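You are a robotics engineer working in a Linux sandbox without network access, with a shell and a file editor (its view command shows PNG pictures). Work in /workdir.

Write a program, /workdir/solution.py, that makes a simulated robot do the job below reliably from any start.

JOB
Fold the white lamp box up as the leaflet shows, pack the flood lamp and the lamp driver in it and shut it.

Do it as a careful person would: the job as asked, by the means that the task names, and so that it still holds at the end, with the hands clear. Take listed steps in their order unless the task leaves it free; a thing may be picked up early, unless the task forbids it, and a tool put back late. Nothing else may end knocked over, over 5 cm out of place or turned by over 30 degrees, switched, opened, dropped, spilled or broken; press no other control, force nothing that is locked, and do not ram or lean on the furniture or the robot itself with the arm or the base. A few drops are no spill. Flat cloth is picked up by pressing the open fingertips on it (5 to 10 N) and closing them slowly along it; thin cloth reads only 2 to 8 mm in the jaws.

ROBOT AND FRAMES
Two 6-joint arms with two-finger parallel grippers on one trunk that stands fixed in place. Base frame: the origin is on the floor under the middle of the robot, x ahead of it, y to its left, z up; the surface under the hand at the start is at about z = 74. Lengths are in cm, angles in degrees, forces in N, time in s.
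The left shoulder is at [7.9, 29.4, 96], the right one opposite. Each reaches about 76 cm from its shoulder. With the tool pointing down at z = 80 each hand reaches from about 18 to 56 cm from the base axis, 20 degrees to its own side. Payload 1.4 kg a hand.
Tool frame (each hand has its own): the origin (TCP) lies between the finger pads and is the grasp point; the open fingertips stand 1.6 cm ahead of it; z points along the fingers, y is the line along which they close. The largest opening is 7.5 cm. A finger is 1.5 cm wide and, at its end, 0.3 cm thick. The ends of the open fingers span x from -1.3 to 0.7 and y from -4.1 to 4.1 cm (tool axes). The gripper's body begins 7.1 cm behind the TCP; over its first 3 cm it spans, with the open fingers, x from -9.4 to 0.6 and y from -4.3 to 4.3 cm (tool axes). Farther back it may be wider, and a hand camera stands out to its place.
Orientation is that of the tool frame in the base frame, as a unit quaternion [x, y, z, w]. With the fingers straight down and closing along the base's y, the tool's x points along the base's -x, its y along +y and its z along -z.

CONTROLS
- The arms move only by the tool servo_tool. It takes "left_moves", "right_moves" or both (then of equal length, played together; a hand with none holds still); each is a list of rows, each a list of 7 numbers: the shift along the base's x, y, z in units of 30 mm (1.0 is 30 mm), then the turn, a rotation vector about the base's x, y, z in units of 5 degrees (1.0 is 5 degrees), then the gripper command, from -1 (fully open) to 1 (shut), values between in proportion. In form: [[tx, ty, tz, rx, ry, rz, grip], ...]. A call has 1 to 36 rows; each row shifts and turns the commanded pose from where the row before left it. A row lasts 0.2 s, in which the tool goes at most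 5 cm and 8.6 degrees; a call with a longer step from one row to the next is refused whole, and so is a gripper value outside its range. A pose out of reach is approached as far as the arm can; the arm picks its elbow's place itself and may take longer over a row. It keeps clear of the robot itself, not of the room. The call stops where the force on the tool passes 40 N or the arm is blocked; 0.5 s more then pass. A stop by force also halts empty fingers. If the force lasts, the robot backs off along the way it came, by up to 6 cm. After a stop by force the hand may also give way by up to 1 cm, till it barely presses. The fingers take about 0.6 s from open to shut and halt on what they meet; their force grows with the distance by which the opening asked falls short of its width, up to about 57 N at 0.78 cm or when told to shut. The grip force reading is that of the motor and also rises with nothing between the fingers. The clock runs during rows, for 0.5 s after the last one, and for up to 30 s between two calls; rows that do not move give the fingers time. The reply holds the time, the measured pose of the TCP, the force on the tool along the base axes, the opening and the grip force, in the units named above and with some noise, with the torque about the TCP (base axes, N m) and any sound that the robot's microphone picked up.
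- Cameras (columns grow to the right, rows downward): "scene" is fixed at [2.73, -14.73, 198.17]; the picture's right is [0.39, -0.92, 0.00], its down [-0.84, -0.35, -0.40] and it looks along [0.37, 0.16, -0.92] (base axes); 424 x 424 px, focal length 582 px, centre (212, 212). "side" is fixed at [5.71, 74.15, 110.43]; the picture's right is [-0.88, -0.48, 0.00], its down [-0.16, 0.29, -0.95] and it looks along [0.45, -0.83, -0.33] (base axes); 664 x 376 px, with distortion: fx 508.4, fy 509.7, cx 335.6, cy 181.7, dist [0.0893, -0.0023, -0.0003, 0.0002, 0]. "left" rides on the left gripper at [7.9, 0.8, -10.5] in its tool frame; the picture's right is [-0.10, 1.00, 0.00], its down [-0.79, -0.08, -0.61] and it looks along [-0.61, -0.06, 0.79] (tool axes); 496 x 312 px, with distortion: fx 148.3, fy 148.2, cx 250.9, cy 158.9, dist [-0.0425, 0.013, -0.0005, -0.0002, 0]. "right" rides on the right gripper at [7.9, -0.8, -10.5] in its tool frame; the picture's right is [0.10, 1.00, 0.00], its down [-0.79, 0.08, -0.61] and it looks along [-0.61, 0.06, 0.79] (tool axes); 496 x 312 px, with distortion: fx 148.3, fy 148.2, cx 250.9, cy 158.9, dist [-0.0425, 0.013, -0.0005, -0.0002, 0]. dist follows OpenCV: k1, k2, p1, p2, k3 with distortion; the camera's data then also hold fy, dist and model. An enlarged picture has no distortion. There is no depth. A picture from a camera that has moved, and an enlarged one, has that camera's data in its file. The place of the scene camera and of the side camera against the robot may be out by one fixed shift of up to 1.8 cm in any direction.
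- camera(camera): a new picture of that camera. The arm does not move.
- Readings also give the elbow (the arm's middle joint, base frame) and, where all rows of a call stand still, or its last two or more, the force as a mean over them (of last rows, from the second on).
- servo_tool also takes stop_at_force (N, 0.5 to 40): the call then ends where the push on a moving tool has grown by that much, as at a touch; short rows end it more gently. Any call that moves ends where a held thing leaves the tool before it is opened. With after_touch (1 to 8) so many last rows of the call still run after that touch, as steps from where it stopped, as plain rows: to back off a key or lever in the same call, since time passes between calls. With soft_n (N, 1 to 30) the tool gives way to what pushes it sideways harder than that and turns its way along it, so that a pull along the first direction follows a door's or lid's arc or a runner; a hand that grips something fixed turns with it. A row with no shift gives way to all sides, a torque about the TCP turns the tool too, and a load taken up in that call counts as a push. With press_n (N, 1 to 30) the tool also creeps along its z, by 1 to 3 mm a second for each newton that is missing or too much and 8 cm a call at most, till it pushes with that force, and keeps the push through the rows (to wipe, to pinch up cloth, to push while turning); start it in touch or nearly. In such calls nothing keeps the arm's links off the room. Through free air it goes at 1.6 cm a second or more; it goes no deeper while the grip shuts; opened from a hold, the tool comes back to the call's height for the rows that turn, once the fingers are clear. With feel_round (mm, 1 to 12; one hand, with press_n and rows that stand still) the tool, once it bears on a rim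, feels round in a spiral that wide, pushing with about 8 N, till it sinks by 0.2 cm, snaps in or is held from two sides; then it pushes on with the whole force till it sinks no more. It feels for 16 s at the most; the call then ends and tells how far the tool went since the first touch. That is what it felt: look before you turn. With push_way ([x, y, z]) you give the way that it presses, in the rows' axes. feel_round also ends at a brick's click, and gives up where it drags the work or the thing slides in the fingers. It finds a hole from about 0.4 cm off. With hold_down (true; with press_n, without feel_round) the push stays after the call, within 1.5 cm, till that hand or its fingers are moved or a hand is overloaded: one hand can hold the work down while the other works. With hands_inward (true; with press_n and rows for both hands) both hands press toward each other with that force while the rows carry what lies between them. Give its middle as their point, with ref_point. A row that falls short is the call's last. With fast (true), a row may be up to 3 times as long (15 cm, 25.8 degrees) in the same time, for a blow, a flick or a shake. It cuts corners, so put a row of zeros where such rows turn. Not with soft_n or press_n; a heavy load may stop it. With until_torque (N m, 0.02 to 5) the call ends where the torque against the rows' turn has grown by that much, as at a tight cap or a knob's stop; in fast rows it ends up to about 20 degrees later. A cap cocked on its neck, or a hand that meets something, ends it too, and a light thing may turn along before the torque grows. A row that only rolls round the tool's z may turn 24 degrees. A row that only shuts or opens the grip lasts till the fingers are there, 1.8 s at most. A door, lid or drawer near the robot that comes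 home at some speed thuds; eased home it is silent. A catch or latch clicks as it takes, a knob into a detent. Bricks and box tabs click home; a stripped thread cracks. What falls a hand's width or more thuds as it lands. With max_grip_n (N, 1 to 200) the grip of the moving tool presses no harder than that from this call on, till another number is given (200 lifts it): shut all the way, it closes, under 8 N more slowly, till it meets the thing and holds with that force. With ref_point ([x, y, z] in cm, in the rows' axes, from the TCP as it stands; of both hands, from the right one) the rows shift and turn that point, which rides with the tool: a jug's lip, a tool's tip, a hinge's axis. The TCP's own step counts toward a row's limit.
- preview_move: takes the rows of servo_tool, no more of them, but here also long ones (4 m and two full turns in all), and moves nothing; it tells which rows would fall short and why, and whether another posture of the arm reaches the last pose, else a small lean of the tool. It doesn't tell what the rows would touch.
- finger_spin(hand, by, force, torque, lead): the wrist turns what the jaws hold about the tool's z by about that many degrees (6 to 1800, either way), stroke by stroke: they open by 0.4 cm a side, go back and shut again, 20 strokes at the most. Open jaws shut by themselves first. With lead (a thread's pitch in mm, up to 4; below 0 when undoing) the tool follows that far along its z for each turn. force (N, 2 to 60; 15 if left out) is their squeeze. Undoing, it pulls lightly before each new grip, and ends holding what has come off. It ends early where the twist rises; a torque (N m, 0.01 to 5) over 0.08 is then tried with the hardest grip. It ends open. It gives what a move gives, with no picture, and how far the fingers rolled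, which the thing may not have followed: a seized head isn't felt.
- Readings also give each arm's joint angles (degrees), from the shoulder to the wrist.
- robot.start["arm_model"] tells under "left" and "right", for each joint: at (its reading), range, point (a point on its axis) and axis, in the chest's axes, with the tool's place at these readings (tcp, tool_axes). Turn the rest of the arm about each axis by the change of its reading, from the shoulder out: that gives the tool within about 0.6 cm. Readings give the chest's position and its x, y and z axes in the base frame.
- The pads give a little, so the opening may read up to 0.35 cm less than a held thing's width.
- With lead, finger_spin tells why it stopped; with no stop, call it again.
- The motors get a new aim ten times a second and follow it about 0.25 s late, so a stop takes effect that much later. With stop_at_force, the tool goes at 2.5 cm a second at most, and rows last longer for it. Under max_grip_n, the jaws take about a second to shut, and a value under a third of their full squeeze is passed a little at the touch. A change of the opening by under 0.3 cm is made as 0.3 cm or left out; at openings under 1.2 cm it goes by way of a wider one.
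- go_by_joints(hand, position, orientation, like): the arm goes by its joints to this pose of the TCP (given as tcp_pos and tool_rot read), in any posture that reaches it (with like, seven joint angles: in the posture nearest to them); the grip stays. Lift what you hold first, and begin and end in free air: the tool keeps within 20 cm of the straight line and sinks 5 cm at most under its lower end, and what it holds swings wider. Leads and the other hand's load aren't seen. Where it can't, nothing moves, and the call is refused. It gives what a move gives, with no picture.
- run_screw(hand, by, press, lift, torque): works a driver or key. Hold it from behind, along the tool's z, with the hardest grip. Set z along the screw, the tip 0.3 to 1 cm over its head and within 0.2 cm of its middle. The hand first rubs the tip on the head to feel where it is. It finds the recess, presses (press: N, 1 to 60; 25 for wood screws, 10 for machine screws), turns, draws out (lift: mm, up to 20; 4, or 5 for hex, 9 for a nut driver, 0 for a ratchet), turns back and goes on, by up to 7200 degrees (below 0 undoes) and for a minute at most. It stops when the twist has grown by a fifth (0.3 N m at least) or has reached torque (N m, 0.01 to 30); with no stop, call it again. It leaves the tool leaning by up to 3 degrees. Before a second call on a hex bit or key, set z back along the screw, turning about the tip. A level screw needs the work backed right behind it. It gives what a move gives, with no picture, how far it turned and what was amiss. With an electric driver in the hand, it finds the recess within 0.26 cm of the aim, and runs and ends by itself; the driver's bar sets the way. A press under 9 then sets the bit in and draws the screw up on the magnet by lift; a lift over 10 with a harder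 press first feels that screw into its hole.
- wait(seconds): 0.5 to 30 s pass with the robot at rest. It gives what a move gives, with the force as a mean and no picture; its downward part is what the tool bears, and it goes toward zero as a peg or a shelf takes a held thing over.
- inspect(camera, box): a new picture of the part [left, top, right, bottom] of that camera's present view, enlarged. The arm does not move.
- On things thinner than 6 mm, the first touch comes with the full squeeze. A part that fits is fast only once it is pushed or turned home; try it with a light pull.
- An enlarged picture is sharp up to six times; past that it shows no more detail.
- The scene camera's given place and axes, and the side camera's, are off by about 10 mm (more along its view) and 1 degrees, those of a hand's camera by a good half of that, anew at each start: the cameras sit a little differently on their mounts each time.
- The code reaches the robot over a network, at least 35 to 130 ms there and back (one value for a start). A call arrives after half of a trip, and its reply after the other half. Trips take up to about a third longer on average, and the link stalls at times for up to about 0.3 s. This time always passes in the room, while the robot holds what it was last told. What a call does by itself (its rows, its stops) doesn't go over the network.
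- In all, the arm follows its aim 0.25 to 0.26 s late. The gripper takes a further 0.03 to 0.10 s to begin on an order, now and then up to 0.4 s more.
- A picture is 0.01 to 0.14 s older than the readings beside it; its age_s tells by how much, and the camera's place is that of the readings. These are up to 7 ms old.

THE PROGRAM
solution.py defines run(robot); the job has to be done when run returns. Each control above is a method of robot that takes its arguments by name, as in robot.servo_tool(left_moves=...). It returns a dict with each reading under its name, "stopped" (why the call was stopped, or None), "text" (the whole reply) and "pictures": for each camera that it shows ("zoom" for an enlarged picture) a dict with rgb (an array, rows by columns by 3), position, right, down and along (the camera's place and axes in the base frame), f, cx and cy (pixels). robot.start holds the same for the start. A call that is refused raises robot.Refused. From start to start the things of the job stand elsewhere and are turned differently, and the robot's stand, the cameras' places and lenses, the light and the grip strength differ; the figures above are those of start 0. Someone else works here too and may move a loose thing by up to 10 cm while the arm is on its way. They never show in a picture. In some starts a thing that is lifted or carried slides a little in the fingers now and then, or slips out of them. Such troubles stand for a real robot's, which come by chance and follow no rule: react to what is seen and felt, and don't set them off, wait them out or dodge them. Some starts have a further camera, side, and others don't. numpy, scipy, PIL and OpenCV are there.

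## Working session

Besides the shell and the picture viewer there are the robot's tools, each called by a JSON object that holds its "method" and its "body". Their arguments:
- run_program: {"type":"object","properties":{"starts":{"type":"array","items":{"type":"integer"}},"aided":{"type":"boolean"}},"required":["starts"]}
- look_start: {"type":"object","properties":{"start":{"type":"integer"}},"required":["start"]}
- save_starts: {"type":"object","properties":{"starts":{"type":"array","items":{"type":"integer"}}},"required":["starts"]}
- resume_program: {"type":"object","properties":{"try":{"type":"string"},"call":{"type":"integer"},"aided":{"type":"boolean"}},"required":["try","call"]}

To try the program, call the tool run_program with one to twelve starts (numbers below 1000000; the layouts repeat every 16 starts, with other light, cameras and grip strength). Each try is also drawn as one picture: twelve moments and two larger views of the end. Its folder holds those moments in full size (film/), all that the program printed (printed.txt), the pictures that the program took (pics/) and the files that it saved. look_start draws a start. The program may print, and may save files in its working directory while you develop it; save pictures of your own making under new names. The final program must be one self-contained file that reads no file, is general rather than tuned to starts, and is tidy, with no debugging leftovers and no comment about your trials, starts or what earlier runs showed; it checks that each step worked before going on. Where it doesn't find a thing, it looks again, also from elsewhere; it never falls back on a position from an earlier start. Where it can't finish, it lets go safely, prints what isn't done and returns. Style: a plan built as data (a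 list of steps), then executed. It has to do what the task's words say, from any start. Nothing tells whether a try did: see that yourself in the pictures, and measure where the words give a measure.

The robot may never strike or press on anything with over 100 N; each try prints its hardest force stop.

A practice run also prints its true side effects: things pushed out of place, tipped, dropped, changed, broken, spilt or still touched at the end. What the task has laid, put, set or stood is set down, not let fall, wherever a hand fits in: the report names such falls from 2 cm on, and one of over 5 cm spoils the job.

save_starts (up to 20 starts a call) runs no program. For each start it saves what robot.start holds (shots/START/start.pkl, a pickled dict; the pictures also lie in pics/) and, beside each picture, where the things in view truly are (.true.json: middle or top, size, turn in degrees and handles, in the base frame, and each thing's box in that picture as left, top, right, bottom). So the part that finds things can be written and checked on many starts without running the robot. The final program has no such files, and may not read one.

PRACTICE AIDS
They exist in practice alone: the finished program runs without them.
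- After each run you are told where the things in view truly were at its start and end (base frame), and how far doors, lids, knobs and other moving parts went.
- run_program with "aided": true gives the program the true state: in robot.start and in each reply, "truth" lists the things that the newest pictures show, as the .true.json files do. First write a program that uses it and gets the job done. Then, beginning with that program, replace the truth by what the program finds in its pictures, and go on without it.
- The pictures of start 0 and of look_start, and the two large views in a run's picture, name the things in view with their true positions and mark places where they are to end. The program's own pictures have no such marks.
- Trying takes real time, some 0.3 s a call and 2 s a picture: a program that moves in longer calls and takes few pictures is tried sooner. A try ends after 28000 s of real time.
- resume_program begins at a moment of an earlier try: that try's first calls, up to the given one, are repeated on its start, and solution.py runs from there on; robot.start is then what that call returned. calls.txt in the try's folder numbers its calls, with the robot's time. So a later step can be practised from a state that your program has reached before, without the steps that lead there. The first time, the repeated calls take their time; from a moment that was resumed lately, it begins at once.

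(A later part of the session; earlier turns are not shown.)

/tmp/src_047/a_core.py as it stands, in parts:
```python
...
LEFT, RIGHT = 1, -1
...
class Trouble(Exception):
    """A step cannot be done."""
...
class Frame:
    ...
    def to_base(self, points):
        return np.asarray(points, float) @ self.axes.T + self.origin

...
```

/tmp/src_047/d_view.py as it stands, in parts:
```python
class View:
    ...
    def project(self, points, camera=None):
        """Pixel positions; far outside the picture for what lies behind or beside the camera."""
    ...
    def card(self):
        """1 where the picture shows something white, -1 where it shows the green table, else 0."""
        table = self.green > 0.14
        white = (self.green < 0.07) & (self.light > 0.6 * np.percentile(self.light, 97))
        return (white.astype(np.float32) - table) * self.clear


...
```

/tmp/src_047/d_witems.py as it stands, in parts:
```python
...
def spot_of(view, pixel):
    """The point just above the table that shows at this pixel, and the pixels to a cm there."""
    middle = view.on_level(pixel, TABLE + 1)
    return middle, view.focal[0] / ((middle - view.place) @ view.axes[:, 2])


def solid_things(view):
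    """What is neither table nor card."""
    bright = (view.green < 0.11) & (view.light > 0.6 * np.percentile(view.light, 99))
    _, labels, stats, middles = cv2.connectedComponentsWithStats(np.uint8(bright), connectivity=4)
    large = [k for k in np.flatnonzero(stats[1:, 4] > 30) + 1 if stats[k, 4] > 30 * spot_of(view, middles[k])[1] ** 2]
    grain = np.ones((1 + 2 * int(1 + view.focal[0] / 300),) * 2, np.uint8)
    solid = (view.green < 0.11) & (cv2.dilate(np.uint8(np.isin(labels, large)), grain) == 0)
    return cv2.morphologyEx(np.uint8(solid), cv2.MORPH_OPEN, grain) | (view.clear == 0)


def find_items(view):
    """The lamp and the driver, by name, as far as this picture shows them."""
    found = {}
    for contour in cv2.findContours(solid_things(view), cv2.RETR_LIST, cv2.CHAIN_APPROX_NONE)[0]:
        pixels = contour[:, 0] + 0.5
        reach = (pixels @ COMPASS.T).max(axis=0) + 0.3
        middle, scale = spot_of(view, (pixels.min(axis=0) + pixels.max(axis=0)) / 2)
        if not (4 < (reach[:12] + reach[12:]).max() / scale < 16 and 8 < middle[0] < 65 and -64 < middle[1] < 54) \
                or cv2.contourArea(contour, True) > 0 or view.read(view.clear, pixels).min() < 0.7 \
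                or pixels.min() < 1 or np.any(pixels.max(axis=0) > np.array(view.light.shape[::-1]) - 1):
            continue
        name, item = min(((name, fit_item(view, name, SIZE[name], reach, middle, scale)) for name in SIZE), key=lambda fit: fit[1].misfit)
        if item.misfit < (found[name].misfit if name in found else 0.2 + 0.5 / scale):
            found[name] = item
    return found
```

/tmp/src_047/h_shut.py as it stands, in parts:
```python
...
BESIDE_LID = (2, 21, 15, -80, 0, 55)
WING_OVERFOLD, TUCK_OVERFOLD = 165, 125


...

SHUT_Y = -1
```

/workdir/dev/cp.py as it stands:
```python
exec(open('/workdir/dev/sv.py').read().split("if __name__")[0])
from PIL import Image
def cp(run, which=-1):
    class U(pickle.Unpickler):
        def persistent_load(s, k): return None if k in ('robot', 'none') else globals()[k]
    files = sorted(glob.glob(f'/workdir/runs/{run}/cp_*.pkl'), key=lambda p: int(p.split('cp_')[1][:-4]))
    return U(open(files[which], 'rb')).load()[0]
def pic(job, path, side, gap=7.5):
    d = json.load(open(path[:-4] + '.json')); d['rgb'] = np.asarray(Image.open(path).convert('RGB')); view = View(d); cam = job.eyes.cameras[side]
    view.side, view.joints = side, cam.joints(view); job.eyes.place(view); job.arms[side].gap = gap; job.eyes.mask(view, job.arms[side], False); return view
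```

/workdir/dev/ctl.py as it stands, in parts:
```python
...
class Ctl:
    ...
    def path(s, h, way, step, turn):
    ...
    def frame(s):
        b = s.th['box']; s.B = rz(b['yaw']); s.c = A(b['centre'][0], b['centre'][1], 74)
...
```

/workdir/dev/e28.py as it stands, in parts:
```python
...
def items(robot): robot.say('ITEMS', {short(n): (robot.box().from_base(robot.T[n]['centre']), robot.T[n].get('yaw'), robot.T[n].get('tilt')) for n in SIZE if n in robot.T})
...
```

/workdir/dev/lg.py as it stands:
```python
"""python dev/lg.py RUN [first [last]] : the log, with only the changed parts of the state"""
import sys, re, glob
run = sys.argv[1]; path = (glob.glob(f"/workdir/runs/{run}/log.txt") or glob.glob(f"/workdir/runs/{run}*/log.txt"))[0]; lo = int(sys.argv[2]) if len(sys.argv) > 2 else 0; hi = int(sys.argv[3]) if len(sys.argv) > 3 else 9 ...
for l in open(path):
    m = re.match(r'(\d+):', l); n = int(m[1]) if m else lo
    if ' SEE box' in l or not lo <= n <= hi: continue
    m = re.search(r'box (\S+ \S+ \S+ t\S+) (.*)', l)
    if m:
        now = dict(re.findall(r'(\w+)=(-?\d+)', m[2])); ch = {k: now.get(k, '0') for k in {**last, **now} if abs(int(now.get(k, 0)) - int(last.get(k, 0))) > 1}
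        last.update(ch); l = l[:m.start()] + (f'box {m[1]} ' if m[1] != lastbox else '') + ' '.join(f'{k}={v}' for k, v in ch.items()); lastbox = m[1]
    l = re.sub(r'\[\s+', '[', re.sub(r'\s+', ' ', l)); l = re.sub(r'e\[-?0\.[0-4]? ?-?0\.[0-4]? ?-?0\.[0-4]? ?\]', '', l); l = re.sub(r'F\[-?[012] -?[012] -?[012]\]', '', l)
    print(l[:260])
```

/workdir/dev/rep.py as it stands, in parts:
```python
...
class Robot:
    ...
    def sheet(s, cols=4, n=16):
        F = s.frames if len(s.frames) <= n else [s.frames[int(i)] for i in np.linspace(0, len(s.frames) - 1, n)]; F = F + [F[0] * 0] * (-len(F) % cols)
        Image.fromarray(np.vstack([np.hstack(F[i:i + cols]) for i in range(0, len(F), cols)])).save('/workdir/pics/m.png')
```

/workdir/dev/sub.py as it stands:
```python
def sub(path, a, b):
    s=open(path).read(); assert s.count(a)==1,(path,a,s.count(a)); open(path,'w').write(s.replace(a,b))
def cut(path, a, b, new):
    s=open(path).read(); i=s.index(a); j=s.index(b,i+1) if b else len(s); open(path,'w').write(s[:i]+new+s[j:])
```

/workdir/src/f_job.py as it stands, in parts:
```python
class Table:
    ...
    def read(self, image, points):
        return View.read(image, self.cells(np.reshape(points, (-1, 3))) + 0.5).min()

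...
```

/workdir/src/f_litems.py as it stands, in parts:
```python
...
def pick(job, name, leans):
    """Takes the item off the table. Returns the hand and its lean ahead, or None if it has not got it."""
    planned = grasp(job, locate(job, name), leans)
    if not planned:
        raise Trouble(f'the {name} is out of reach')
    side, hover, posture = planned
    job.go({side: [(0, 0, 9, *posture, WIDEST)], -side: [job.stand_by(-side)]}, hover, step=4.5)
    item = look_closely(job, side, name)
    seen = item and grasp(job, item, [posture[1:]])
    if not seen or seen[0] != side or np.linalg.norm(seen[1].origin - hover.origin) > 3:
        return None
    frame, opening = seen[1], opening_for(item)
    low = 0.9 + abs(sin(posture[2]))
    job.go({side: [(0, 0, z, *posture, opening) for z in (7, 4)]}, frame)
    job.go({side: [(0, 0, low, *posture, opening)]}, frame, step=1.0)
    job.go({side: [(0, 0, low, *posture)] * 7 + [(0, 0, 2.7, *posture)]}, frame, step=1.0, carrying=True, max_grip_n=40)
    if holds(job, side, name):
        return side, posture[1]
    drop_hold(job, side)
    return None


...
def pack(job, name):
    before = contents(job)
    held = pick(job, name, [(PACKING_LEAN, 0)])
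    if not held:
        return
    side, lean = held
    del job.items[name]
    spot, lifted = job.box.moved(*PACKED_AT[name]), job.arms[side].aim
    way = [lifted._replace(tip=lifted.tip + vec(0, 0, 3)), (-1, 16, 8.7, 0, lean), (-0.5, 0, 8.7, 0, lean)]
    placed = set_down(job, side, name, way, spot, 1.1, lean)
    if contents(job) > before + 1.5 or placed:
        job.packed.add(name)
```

View /workdir/pics/m.png

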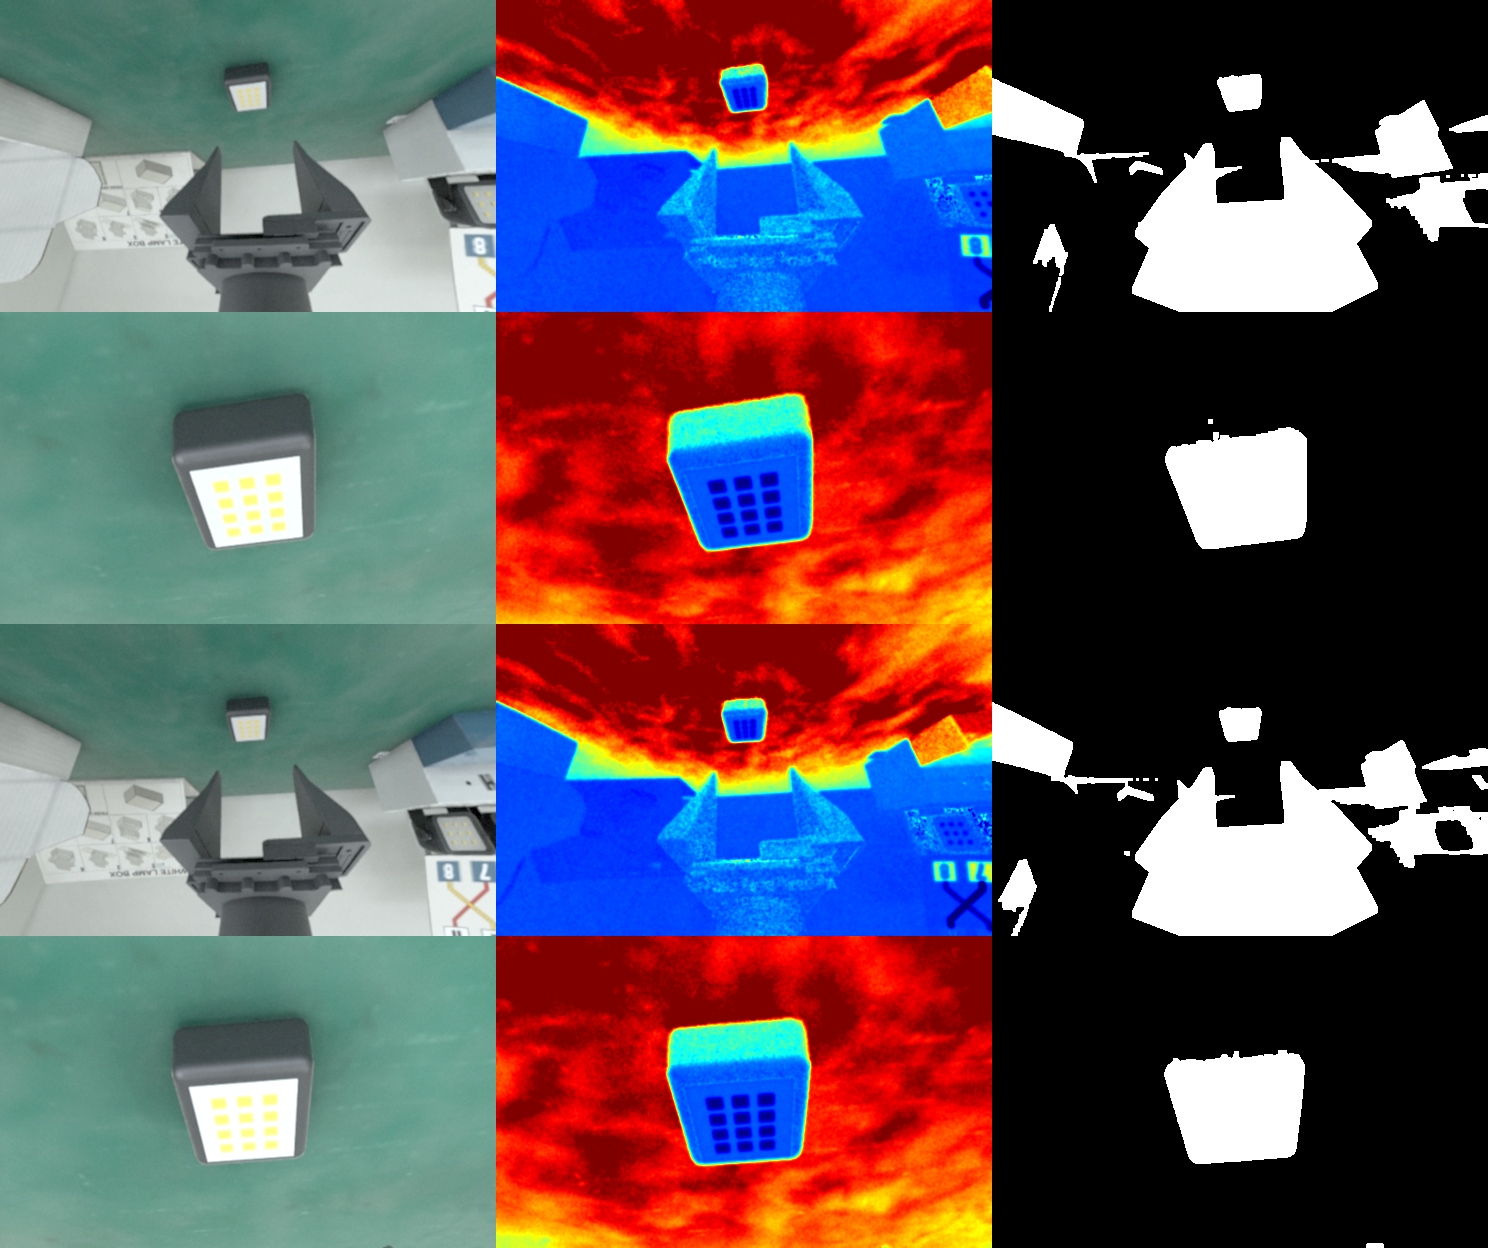

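```bash
cd /workdir && export OMP_NUM_THREADS=1 && cat > /tmp/c3.py <<'E'
exec(open('/workdir/dev/cp.py').read())
import os
old=solid_things
def make(k):
    def solid(view):
        table, span = np.float32(view.green > 0.14), (int(view.focal[0] / 3),) * 2
        plain = view.green < np.maximum(0.11, k * cv2.blur(view.green * table, span) / (cv2.blur(table, span) + 0.01))
        bright = plain & (view.light > 0.6 * np.percentile(view.light, 99))
        _, labels, stats, middles = cv2.connectedComponentsWithStats(np.uint8(bright), connectivity=4)
        large = [k for k in np.flatnonzero(stats[1:, 4] > 30) + 1 if stats[k, 4] > 30 * spot_of(view, middles[k])[1] ** 2]
        grain = np.ones((1 + 2 * int(1 + view.focal[0] / 300),) * 2, np.uint8)
        solid = plain & (cv2.dilate(np.uint8(np.isin(labels, large)), grain) == 0)
        return cv2.morphologyEx(np.uint8(solid), cv2.MORPH_OPEN, grain) | (view.clear == 0)
    return solid
fs=[old,make(0.55),make(0.65)]
for run in sys.argv[1:]:
    try: job=cp(run)
    except Exception as e: print(run,e); continue
    files=sorted(glob.glob(f'runs/{run}/pics/*.png'))
    zooms=[(files[i-1],f) for i,f in enumerate(files) if 'zoom' in f][:6]
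    wide=[f for f in files if ('left' in f or 'right' in f)][2:6]
    res=[[] for _ in fs]
    for a,b in [(f,f) for f in wide]+zooms:
        side=LEFT if 'left' in os.path.basename(a) else RIGHT
        v=pic(job,b,side)
        for i,f in enumerate(fs):
            solid_things=f
            it=find_items(v); res[i].append(('z' if a!=b else '')+','.join(f'{n[0]}{x.misfit*100:.0f}' for n,x in sorted(it.items())))
    print(run)
    for r in res: print('   ',' | '.join(f'{x:8s}' for x in r))
E
(python /tmp/c3.py 047_start11 047_start0 047_start3 047_start6 047_start8 047_start9 047_start15 > /tmp/o1 & python /tmp/c3.py 047_start10 047_start12 047_start13 045_start14 045_start2 045_start4 045_start7 > /tmp/o2; wait; cat /tmp/o1 /tmp/o2)
```

```text
047_start11
    l11      | l8       |          |          | zl2      | zf8      | z        | z        | z        | z       
    l14      | l14      |          |          | zl1      | zf3      | zf3      | zf3      | zf3      | zf4     
    l19      | l22      |          |          | zl3      | zf3      | zf3      | zf3      | zf2      | zf3     
047_start0
    f26,l10  | f25      | f18      | l12      | zl6      | zf6      | zf6      | zl5     
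    f19,l14  | f25      | f9       | l8       | zl4      | zf3      | zf3      | zl3     
    f15,l25  | f24      | f5       | l10      | zl3      | zf3      | zf3      | zl2     
047_start3
    f22      | f25,l7   | f17      | l4       | zf7     
    f11      | f25,l15  | f7       | l13      | zf3     
    f11      | f25,l21  | f4       | l17      | zf3     
047_start6
    l14      | f13,l10  | f16      | l6       | zf5      | zf4      | zl1     
    l14      | f13,l22  | f7       | l13      | zf3      | zf4      | zl2     
    l21      | f14,l25  | f7       | l17      | zf3      | zf4      | zl2     
047_start8
    l14      | f31,l11  |          | l4       | zf13     | zf8      | zl2     
    f20,l12  | f23,l14  | f17      | l10      | zf5      | zf4      | zl3     
    f13,l14  | f19,l17  | f15      | l14      | zf3      | zf3      | zl4     
047_start9
    f14,l16  | l11      |          | l8       | zl3      | z        | zf7      | zl3     
    f12,l22  | l16      |          | l10      | zl2      | z        | zf4      | zl2     
    f8,l29   | l19      |          | l15      | zl2      | z        | zf3      | zl2     
047_start15
    f23,l15  | f9       | f21      | l7       | zf9      | zf5      | zl5     
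    f10,l19  | f9       | f12      | l16      | zf3      | zf3      | zl5     
    f9,l30   | f11      | f5       | l20      | zf3      | zf3      | zl4     
047_start10
    f19,l12  | f28      | f9       | l12      | z       
    f9,l14   | f28      | f4       | l11      | z       
    f7,l18   | f12      | f6       | l12      | z       
047_start12
             |          |          |          | zl2      | zf2     
             |          |          |          | zl3      | zf4     
             |          |          |          | zl4      | zf6     
047_start13
    f19,l27  | f18,l9   | f13      |          | zl13     | zf19     | zf6      | zl2     
    f10,l27  | f18,l14  | f10      |          | zl11     | zf3      | zf4      | zl3     
    f7,l27   | f14,l17  | f12      |          | zl9      | zf4      | zf5      | zl4     
045_start14
    l13      | f26,l7   |          |          | zl2      | zf21     | z        | zl2     
    l7       | f21,l15  | f18      |          | zl2      | zf3      | zf3      | zl3     
    l10      | f18,l20  | f14      |          | zl3      | zf3      | zf4      | zl3     
045_start2
    f22,l14  | f28      | f13      | l10      | zl4      | zf6      | zl2     
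    f16,l19  | f23      | f4       | l8       | zl2      | zf3      | zl4     
    f11,l28  | f15      | f7       | l16      | zl1      | zf3      | zl5     
045_start4
             | f27,l7   | f25      |          | zf16     | zf10     | zl5     
             | f23,l13  | f15      |          | zf3      | zf4      | zl6     
             | f16,l17  | f10      |          | zf3      | zf5      | zl7     
045_start7
    f22,l8   | f21,l11  |          |          | zl3      | zf16    
    f12,l15  | f20,l11  |          |          | zl1      | zf6     
    f10,l22  | f18,l13  |          |          | zl1      | zf8     
```

```bash
cd /workdir && export OMP_NUM_THREADS=1 && python - <<'E'
exec(open('dev/sub.py').read())
cut('src/d_witems.py','def solid_things','def find_items','''def solid_things(view):
    """What is neither table nor card. The sides of things mirror some of the table's green."""
    table, span = np.float32(view.green > 0.14), (int(view.focal[0] / 3),) * 2
    plain = view.green < np.maximum(0.11, 0.56 * cv2.blur(view.green * table, span) / (cv2.blur(table, span) + 0.01))
    bright = plain & (view.light > 0.6 * np.percentile(view.light, 99))
    _, labels, stats, middles = cv2.connectedComponentsWithStats(np.uint8(bright), connectivity=4)
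    large = [k for k in np.flatnonzero(stats[1:, 4] > 30) + 1 if stats[k, 4] > 30 * spot_of(view, middles[k])[1] ** 2]
    grain = np.ones((1 + 2 * int(1 + view.focal[0] / 300),) * 2, np.uint8)
    solid = plain & (cv2.dilate(np.uint8(np.isin(labels, large)), grain) == 0)
    return cv2.morphologyEx(np.uint8(solid), cv2.MORPH_OPEN, grain) | (view.clear == 0)


''')
sub('src/h_shut.py','\n\nSHUT_Y = -1\n','')
sub('src/h_shut.py','WING_OVERFOLD, TUCK_OVERFOLD = 165, 125','WING_OVERFOLD, TUCK_OVERFOLD = 165, 125\nSHUT_Y = -1')
E
tail -5 src/h_shut.py; sed -n 25,45p src/d_witems.py
cat > /tmp/c2.py <<'E'
exec(open('/workdir/dev/cp.py').read())
import os
ims=[]
for run,k in (('047_start9',1),('047_start10',0),('045_start14',2)):
    job=cp(run); files=sorted(glob.glob(f'runs/{run}/pics/*.png'))
    a,b=[(files[i-1],f) for i,f in enumerate(files) if 'zoom' in f][k]
    side=LEFT if 'left' in os.path.basename(a) else RIGHT
    for f in (a,b):
        v=pic(job,f,side)
        ims.append((255*(v.rgb[...,::-1]/200).clip(0,1)**.6).astype(np.uint8))
        ims.append(cv2.cvtColor(solid_things(v)*255,cv2.COLOR_GRAY2BGR))
        print(f,{n:i.misfit for n,i in find_items(v).items()})
sheet(ims,4,0.75)
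E
python /tmp/c2.py
```

```text
    job.go({RIGHT: [follow(angle, force=force) for angle, force in ((82, 2), (90, 3), (92, 6))]}, step=0.6)
    job.arms.call('wait', seconds=4)
    job.go({RIGHT: [follow(90), follow(90, off=3), (-2, 18, 14, *pressing)]}, step=1.5)
    job.go({side: [job.stand_by(side)] for side in NAME})
    job.see({'lid': 91, 'tuck': 88})
def spot_of(view, pixel):
    """The point just above the table that shows at this pixel, and the pixels to a cm there."""
    middle = view.on_level(pixel, TABLE + 1)
    return middle, view.focal[0] / ((middle - view.place) @ view.axes[:, 2])


def solid_things(view):
    """What is neither table nor card. The sides of things mirror some of the table's green."""
    table, span = np.float32(view.green > 0.14), (int(view.focal[0] / 3),) * 2
    plain = view.green < np.maximum(0.11, 0.56 * cv2.blur(view.green * table, span) / (cv2.blur(table, span) + 0.01))
    bright = plain & (view.light > 0.6 * np.percentile(view.light, 99))
    _, labels, stats, middles = cv2.connectedComponentsWithStats(np.uint8(bright), connectivity=4)
    large = [k for k in np.flatnonzero(stats[1:, 4] > 30) + 1 if stats[k, 4] > 30 * spot_of(view, middles[k])[1] ** 2]
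    grain = np.ones((1 + 2 * int(1 + view.focal[0] / 300),) * 2, np.uint8)
    solid = plain & (cv2.dilate(np.uint8(np.isin(labels, large)), grain) == 0)
    return cv2.morphologyEx(np.uint8(solid), cv2.MORPH_OPEN, grain) | (view.clear == 0)


def find_items(view):
    """The lamp and the driver, by name, as far as this picture shows them."""
    found = {}
runs/047_start9/pics/028_right.png {'lamp driver': 0.05912544433563053}
runs/047_start9/pics/029_zoom.png {}
runs/047_start10/pics/019_right.png {'lamp driver': 0.12212265755457528}
runs/047_start10/pics/020_zoom.png {}
runs/045_start14/pics/248_left.png {'flood lamp': 0.056291140666473165}
runs/045_start14/pics/249_zoom.png {'flood lamp': 0.03463553163318186}
```

View /workdir/pics/m.png

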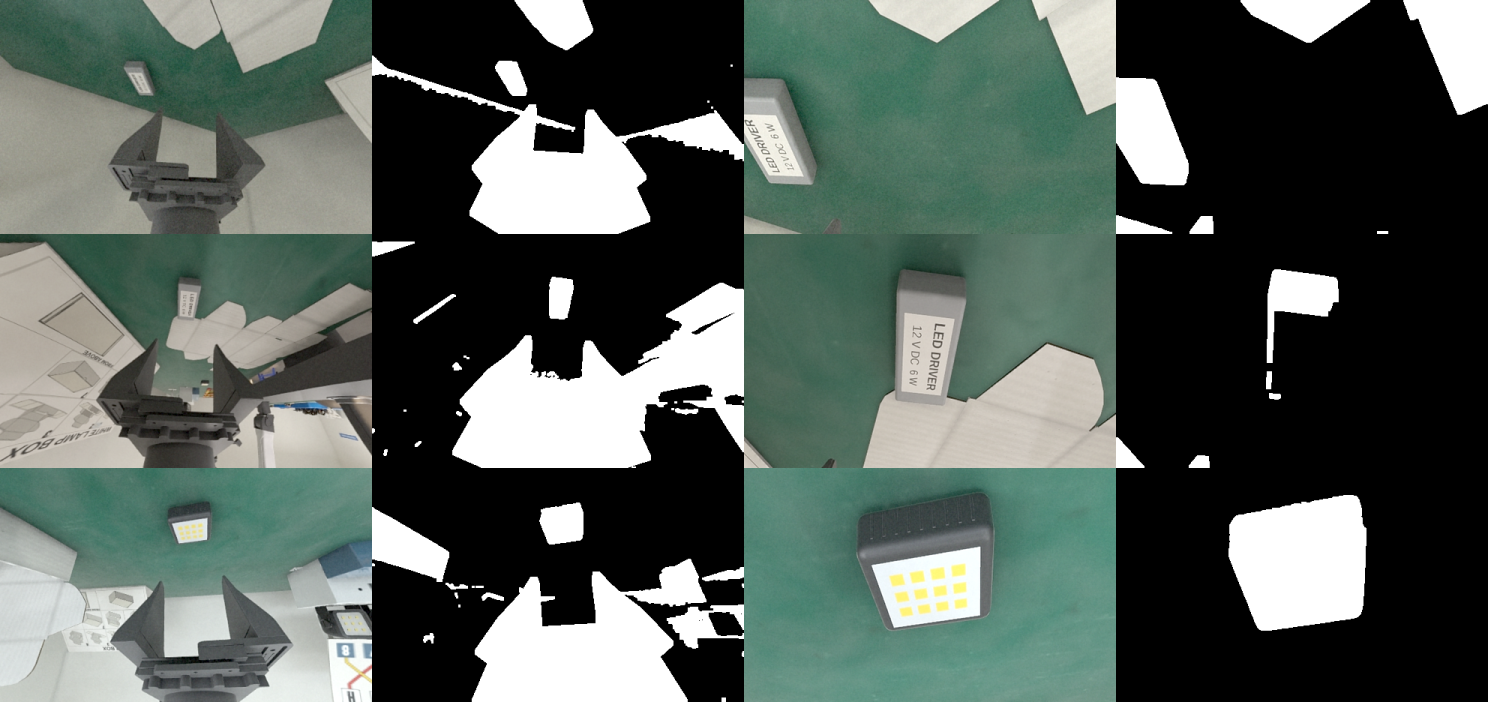

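```bash
cd /workdir && export OMP_NUM_THREADS=1 && python - <<'E'
exec(open('dev/sub.py').read())
sub('src/d_witems.py','''def solid_things(view):
    """What is neither table nor card. The sides of things mirror some of the table's green."""''','''def solid_things(view, white):
    """What is neither table nor card, which is at least this white. The sides of things mirror some of the table's green."""''')
sub('src/d_witems.py','view.light > 0.6 * np.percentile(view.light, 99)','view.light > white * np.percentile(view.light, 99)')
sub('src/d_witems.py','''    found = {}
    for contour in cv2.findContours(solid_things(view), cv2.RETR_LIST, cv2.CHAIN_APPROX_NONE)[0]:''','''    found = {}
    for contour in (contour for white in (0.55, 0.75)
                    for contour in cv2.findContours(solid_things(view, white), cv2.RETR_LIST, cv2.CHAIN_APPROX_NONE)[0]):''')
E
cat > /tmp/c3.py <<'E'
exec(open('/workdir/dev/cp.py').read())
import os
for run in sys.argv[1:]:
    job=cp(run)
    files=sorted(glob.glob(f'runs/{run}/pics/*.png'))
    zooms=[(files[i-1],f) for i,f in enumerate(files) if 'zoom' in f][:6]
    wide=[f for f in files if ('left' in f or 'right' in f)][2:12]
    r=[];t=time.time()
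    for a,b in [(f,f) for f in wide]+zooms:
        side=LEFT if 'left' in os.path.basename(a) else RIGHT
        v=pic(job,b,side)
        it=find_items(v); r.append(('z' if a!=b else '')+','.join(f'{n[0]}{x.misfit*100:.0f}@{x.frame.x:.0f},{x.frame.y:.0f}' for n,x in sorted(it.items())))
    print(run,f'{time.time()-t:.0f}s',' | '.join(r))
E
(python /tmp/c3.py 047_start11 047_start0 047_start3 047_start6 047_start8 047_start9 047_start15 047_start5 > /tmp/o1 & python /tmp/c3.py 047_start10 047_start12 047_start13 045_start14 045_start2 045_start4 045_start7 046_start1 > /tmp/o2; wait; cat /tmp/o1 /tmp/o2)
```

```text
047_start11 1s l14@30,-21 | l14@30,-21 | l29@58,-16 |  |  |  |  |  | l13@29,-21 | f20@20,37 | zl1@29,-21 | zf3@21,36 | zf3@42,36 | zf3@42,36 | zf3@42,36 | zf4@41,36
047_start0 1s f19@42,35,l15@49,-24 | f25@41,36 | f7@42,35 | l8@49,-24 | f7@42,35 | l10@49,-24 | f10@42,35,l17@49,-24 | f11@42,36 |  |  | zl4@49,-24 | zf3@42,35 | zf3@38,35 | zl3@41,-33
047_start3 1s f11@42,31 | f25@42,32,l16@45,-40 | f6@42,32 | l13@45,-40 | f6@42,31 |  |  | f13@42,32 |  |  | zf3@42,32
047_start6 1s l14@42,-39 | f13@45,28,l22@42,-40 | f7@45,28 | l13@42,-40 | f21@45,28 |  |  | l16@42,-40 |  |  | zf3@45,28 | zf4@41,33 | zl2@42,-40
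047_start8 1s f19@48,19,l13@45,-36 | f23@48,20,l14@45,-36 | f16@48,20 | l10@45,-37 | f13@49,19,l11@46,-37 | f16@49,19,l12@45,-37 | l12@45,-37 | f21@48,19 | l17@44,-37 |  | zf5@48,19 | zf4@41,33 | zl3@44,-37
047_start9 1s f11@31,33,l23@45,-33 | l18@45,-33 | l26@65,-13 | l10@45,-33 | l25@45,-33 | l9@45,-33 | l18@45,-34 |  | l32@45,-33 | l15@45,-33 | zl2@45,-34 | z | zf4@30,33 | zl2@38,-41
047_start15 1s f10@43,29,l23@56,-31 | f9@43,29 | f12@43,29 | l17@57,-32 | l20@57,-31 | l19@57,-31 | f12@43,29,l17@56,-31 | f16@43,29 | l17@56,-32 |  | zf3@43,29 | zf3@41,33 | zl5@57,-32
047_start5 1s f14@41,31,l34@56,-47 | f23@41,31,l19@56,-48 | f6@41,30 | l16@56,-49 | l22@57,-48 | l26@57,-49 | f21@56,-48 |  |  |  | z | z | z | z | z | z
047_start10 1s f9@38,33,l14@43,-27 | f28@38,34 | f4@37,34 | l11@44,-27 | f13@38,34,l14@44,-28 | l9@44,-27 | l17@44,-28 |  | l14@43,-28 | l8@43,-27 | zl8@44,-27
047_start12 0s  |  |  |  | l31@55,-54 |  |  |  |  |  | zl3@23,-43 | zf4@20,25
047_start13 1s f10@35,22,l21@55,-45 | f18@35,23,l14@55,-44 | f11@35,22 |  |  | l16@56,-45 |  |  |  |  | zl4@55,-45 | zf3@35,22 | zf4@40,33 | zl3@37,-48
045_start14 1s l7@36,-27 | f20@47,23,l15@36,-28 | f17@47,23 |  | f9@47,23 | f14@48,22 |  | f17@47,23,l11@36,-28 |  |  | zl3@36,-28 | zf3@47,23 | zf3@40,33 | zl3@41,-33
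045_start2 1s f16@43,35,l19@51,-26 | f18@43,36 | f5@43,36 | l9@50,-25 | l8@50,-24 | l12@50,-25 | l14@50,-25 | f19@42,37 |  |  | zl2@50,-25 | zf3@42,36 | zl4@41,-33
045_start4 1s  | f23@42,22,l14@30,-39 | f13@42,22 |  |  |  | f11@41,22 | f14@42,22 |  |  | zf3@41,22 | zf4@40,33 | zl6@29,-39
045_start7 1s f12@33,32,l15@35,-20 | f17@32,32,l11@35,-20 |  |  |  |  |  | l7@35,-20 |  |  | zl1@35,-20 | zf6@32,33Traceback (most recent call last):
  File "/tmp/c3.py", line 4, in <module>
    job=cp(run)
  File "<string>", line 7, in cp
IndexError: list index out of range
```

```bash
cd /workdir && export OMP_NUM_THREADS=1 && cat > /tmp/c2.py <<'E'
exec(open('/workdir/dev/cp.py').read())
import os
ims=[]
for run,k in (('047_start11',2),('047_start9',2),('047_start12',4)):
    job=cp(run); files=sorted(glob.glob(f'runs/{run}/pics/*.png'))
    f=[f for f in files if ('left' in f or 'right' in f)][2:12][k]
    side=LEFT if 'left' in os.path.basename(f) else RIGHT
    v=pic(job,f,side)
    im=(255*(v.rgb[...,::-1]/200).clip(0,1)**.6).astype(np.uint8).copy()
    for n,i in find_items(v).items():
        p=v.project(i.frame.to_base([0,0,1])); cv2.circle(im,tuple(map(int,p)),18,(0,0,255),1)
    ims.append(im)
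    for w in (0.55,0.75): ims.append(cv2.cvtColor(solid_things(v,w)*255,cv2.COLOR_GRAY2BGR))
sheet(ims,3,1)
E
python /tmp/c2.py; python dev/lg.py 047_start12 0 60
```

```text
0:0s DO 0 find the flat box 
1:1s l[32.1 17. 20. ] r[31.9 -16.9 20.1] box 27.2 -3.7 -45 t0 
4:4s l[41.5 33.2 14.9]e[-0.5 0.2 -0.1] r[41.6 -33.1 14.9] 
7:6s l[32.9 8.5 14. ] r[33. -23.3 14.1] 
10:8s l[31.2 5.9 12.8] r[30.9 -20.6 12.8] 
13:10s l[29.9 5.6 13.1] r[29.6 -20.3 12.9] 
15:10s blank (26.6,-3.7,-45.0) true (27.2,-3.7,-45.0) edge 14.0 goal (34.0,4.0,-88.0) 8 {} 
15:10s DO 1 set the lamp driver aside 
16:13s l[-15.7 23.6 15.8] r[18.2 -10.5 16. ] 
17:14s l[-10.4 18.4 20.2] r[13.1 -5.4 20.3] 
20:16s l[-15.8 23.4 16.1] r[18.2 -10.5 16. ] 
21:17s l[-15.2 36.8 15.1] r[31.8 -10.1 14.9] 
24:19s l[-15.4 23.5 16. ] r[18.5 -10.2 16.2]e[0.5 0.1 0.2] 
25:20s l[-22.3 25.7 15. ] r[20.6 -16.8 15.1] 
28:21s r[26.2 -30.6 8.7] l[-15.9 23.3 16. ] 
31:22s r[25.4 -30.4 4. ] 
32:24s r[25.8 -30.4 0.7] 
33:27s r[25.6 -30.3 2.6] 
34:30s r[31.4 -11.2 2.5]F[-3 1 0] 
35:30s r[31.4 -11.3 2.6] 
36:32s r[31.9 -10.9 0.6]e[0.5 0.1 -0.2] 
37:34s r[31.2 -11.5 4. ]F[3 -1 -1] 
38:35s r[30.2 -12.7 10.5]e[-0. -0. 0.5] 
38:35s DO 2 set the flood lamp aside 
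39:37s l[-25.2 15.7 8.9] r[18.2 -10.6 16.4] 
42:38s l[-25.5 15.4 4.1] 
43:39s l[-25. 15.7 0.8] 
44:42s l[-25. 15.7 2.6] 
45:45s l[-15.4 36.4 2.5]e[0.5 -0. -0.2] 
46:46s l[-15.8 36. 2.9] 
47:47s l[-15.5 36.2 0.6] 
48:50s l[-16.2 35.4 3.9] 
49:50s l[-17. 34.6 10.7]e[0.1 -0.2 0.7] 
49:50s DO 3 lay the flat box crosswise 
50:54s l[-13.4 -0.5 1. ]e[-0.9 0.2 0. ] r[22.5 -9.9 1. ]e[-0.7 -0.2 0. ] 
51:56s TEXT left hand out of reach, approached as far as the arm can: row 6 (row 6: the arm would meet the robot's body; short by 0.6 cm and 2.0 degrees) 
51:56s l[-12.7 -0.4 0.1]F[-2 0 7] r[22.8 -9.3 -0.1]F[1 0 9] 
52:59s l[-5.4 -0.5 0.8]e[3.5 -4.1 0.8] r[19.6 -8.1 -0.2]e[-1.7 1.2 -0.2]F[0 -2 4] box 26.8 -2.3 -45 t0 
53:64s l[-5.7 15.8 -0.2]e[0.2 -3.2 -0.2] r[10. -7.5 -0. ]e[1.5 1.9 -0. ] box 24.7 7.0 -44 t0 
54:66s l[-6.5 16.5 9. ]e[-0.4 -0.6 1.1] r[11.2 -8.5 8.3] 
56:69s l[-5. 17. 12.2] r[13.8 -0.9 12.4]e[0.6 -0. 0.4] 
58:69s DO 3 lay the flat box crosswise 
59:72s TEXT left hand out of reach, approached as far as the arm can: row 6 (row 6: the arm would meet the robot's body; short by 1.6 cm and 3.0 degrees) 
59:72s l[-11.6 0.8 7.4] r[22.9 -9.3 7.3]e[0. 0. 6.3] 
60:75s TEXT left hand out of reach, approached as far as the arm can: row 12 (row 12: the arm would meet the robot's body; short by 0.4 cm and 0.0 degrees) 
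60:75s l[-11.7 0.5 3.3] r[23.2 -9.2 7.1]e[0.3 -0.1 7.1] 
```

View /workdir/pics/m.png

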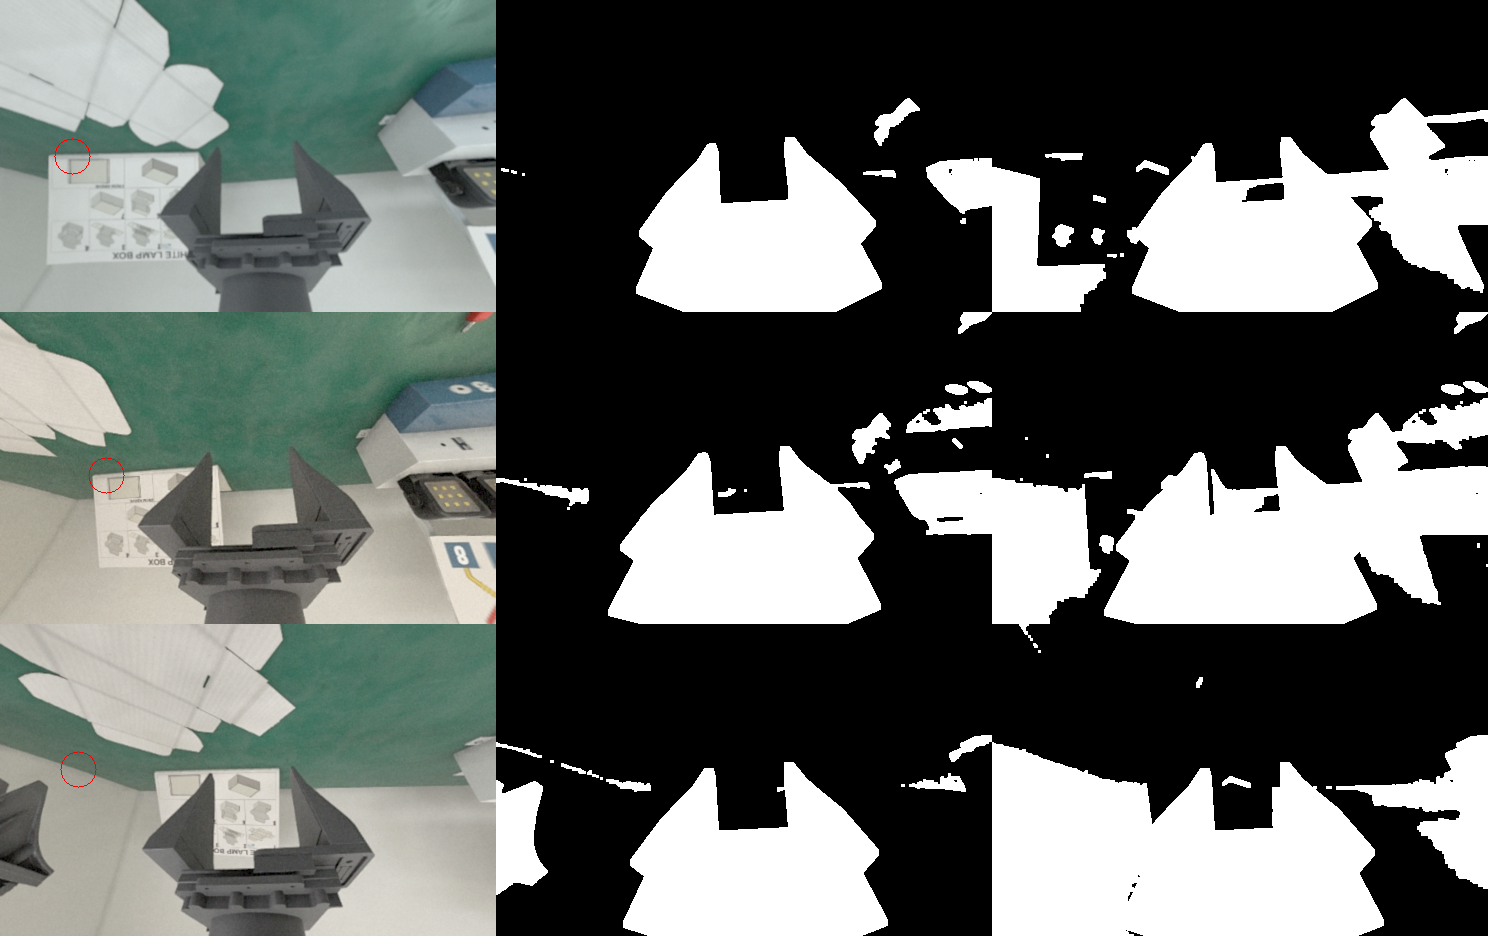

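```bash
cd /workdir && export OMP_NUM_THREADS=1 && python - <<'E'
exec(open('dev/sub.py').read())
sub('src/d_witems.py','''    found = {}
    for contour in (contour''','''    found, by_table = {}, cv2.dilate(np.float32(view.green > 0.14), np.ones((7, 7)))
    for contour in (contour''')
sub('src/d_witems.py','''        if item.misfit < (found''','''        item = item._replace(misfit=item.misfit * (2 - view.read(by_table, pixels).mean()))
        if item.misfit < (found''')
sub('src/f_litems.py','''        raise Trouble(f'the {name} is out of reach')
''','''        del job.items[name]
        return None
''')
E
(python /tmp/c3.py 047_start11 047_start0 047_start3 047_start6 047_start8 047_start9 047_start15 047_start5 > /tmp/o1 & python /tmp/c3.py 047_start10 047_start12 047_start13 045_start14 045_start2 045_start4 045_start7 > /tmp/o2; wait; cat /tmp/o1 /tmp/o2); python dev/build.py e32
```

```text
047_start11 1s l14@30,-21 | l14@30,-21 |  |  |  |  |  |  | l13@29,-21 | f22@20,37 | zl1@29,-21 | zf3@21,36 | zf3@42,36 | zf3@42,36 | zf3@42,36 | zf4@41,36
047_start0 1s f19@42,35,l15@49,-24 | f25@41,36 | f7@42,35 | l8@49,-24 | f7@42,35 | l10@49,-24 | f10@42,35,l17@49,-24 | f11@42,36 |  |  | zl4@49,-24 | zf3@42,35 | zf3@38,35 | zl3@41,-33
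047_start3 1s f11@42,31 | f25@42,32,l16@45,-40 | f6@42,32 | l13@45,-40 | f6@42,31 |  |  | f15@42,32 |  |  | zf3@42,32
047_start6 1s l14@42,-39 | f13@45,28,l22@42,-40 | f7@45,28 | l13@42,-40 | f21@45,28 |  |  | l16@42,-40 |  |  | zf3@45,28 | zf4@41,33 | zl2@42,-40
047_start8 1s f19@48,19,l13@45,-36 | f23@48,20,l14@45,-36 | f16@48,20 | l10@45,-37 | f13@49,19,l11@46,-37 | f18@49,19,l12@45,-37 | l12@45,-37 | f21@48,19 | l17@44,-37 |  | zf5@48,19 | zf4@41,33 | zl3@44,-37
047_start9 1s f11@31,33,l27@45,-33 | l18@45,-33 |  | l10@45,-33 | l30@45,-33 | l9@45,-33 | l21@45,-34 |  | l35@45,-33 | l15@45,-33 | zl2@45,-34 | z | zf4@30,33 | zl2@38,-41
047_start15 1s f10@43,29,l23@56,-31 | f9@43,29 | f12@43,29 | l17@57,-32 | l20@57,-31 | l19@57,-31 | f12@43,29,l17@56,-31 | f18@43,29 | l17@56,-32 |  | zf3@43,29 | zf3@41,33 | zl5@57,-32
047_start5 1s f14@41,31 | f25@41,31,l19@56,-48 | f6@41,30 | l16@56,-49 |  | l27@57,-49 | f31@56,-48 |  |  |  | z | z | z | z | z | z
047_start10 1s f9@38,33,l15@43,-27 | f28@38,34 | f4@37,34 | l13@44,-27 | f13@38,34,l15@44,-28 | l10@44,-27 | l18@44,-28 |  | l15@43,-28 | l9@43,-27 | zl9@44,-27
047_start12 0s  |  |  |  |  |  |  |  |  |  | zl3@23,-43 | zf4@20,25
047_start13 1s f10@35,22,l24@55,-45 | f18@35,23,l14@55,-44 | f11@35,22 |  |  | l16@56,-45 |  |  |  |  | zl5@55,-45 | zf3@35,22 | zf4@40,33 | zl3@37,-48
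045_start14 1s l7@36,-27 | f22@47,23,l15@36,-28 | f17@47,23 |  | f9@47,23 | f19@48,22 |  | f20@47,23,l11@36,-28 |  |  | zl3@36,-28 | zf3@47,23 | zf3@40,33 | zl3@41,-33
045_start2 1s f16@43,35,l19@51,-26 | f18@43,36 | f5@43,36 | l9@50,-25 | l8@50,-24 | l12@50,-25 | l14@50,-25 | f19@42,37 |  |  | zl2@50,-25 | zf3@42,36 | zl4@41,-33
045_start4 1s  | f23@42,22,l14@30,-39 | f13@42,22 |  |  |  | f11@41,22 | f14@42,22 |  |  | zf3@41,22 | zf4@40,33 | zl6@29,-39
045_start7 1s f12@33,32,l15@35,-20 | f17@32,32,l11@35,-20 |  |  |  |  |  | l7@35,-20 |  |  | zl1@35,-20 | zf6@32,33
```

```bash
cd /workdir && export OMP_NUM_THREADS=1 && cat > /tmp/c2.py <<'E'
exec(open('/workdir/dev/cp.py').read())
import os
ims=[]
for run,k in (('047_start5',0),('047_start5',3)):
    job=cp(run); files=sorted(glob.glob(f'runs/{run}/pics/*.png'))
    a,b=[(files[i-1],f) for i,f in enumerate(files) if 'zoom' in f][k]
    side=LEFT if 'left' in os.path.basename(a) else RIGHT
    for f in (a,b):
        v=pic(job,f,side)
        ims.append((255*(v.rgb[...,::-1]/200).clip(0,1)**.6).astype(np.uint8))
        for w in (0.55,0.75): ims.append(cv2.cvtColor(solid_things(v,w)*255,cv2.COLOR_GRAY2BGR))
        print(f,{n:i.misfit for n,i in find_items(v).items()})
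sheet(ims,3,0.7)
E
python /tmp/c2.py
```

```text
runs/047_start5/pics/019_right.png {}
runs/047_start5/pics/020_zoom.png {}
runs/047_start5/pics/043_right.png {}
runs/047_start5/pics/044_zoom.png {}
```

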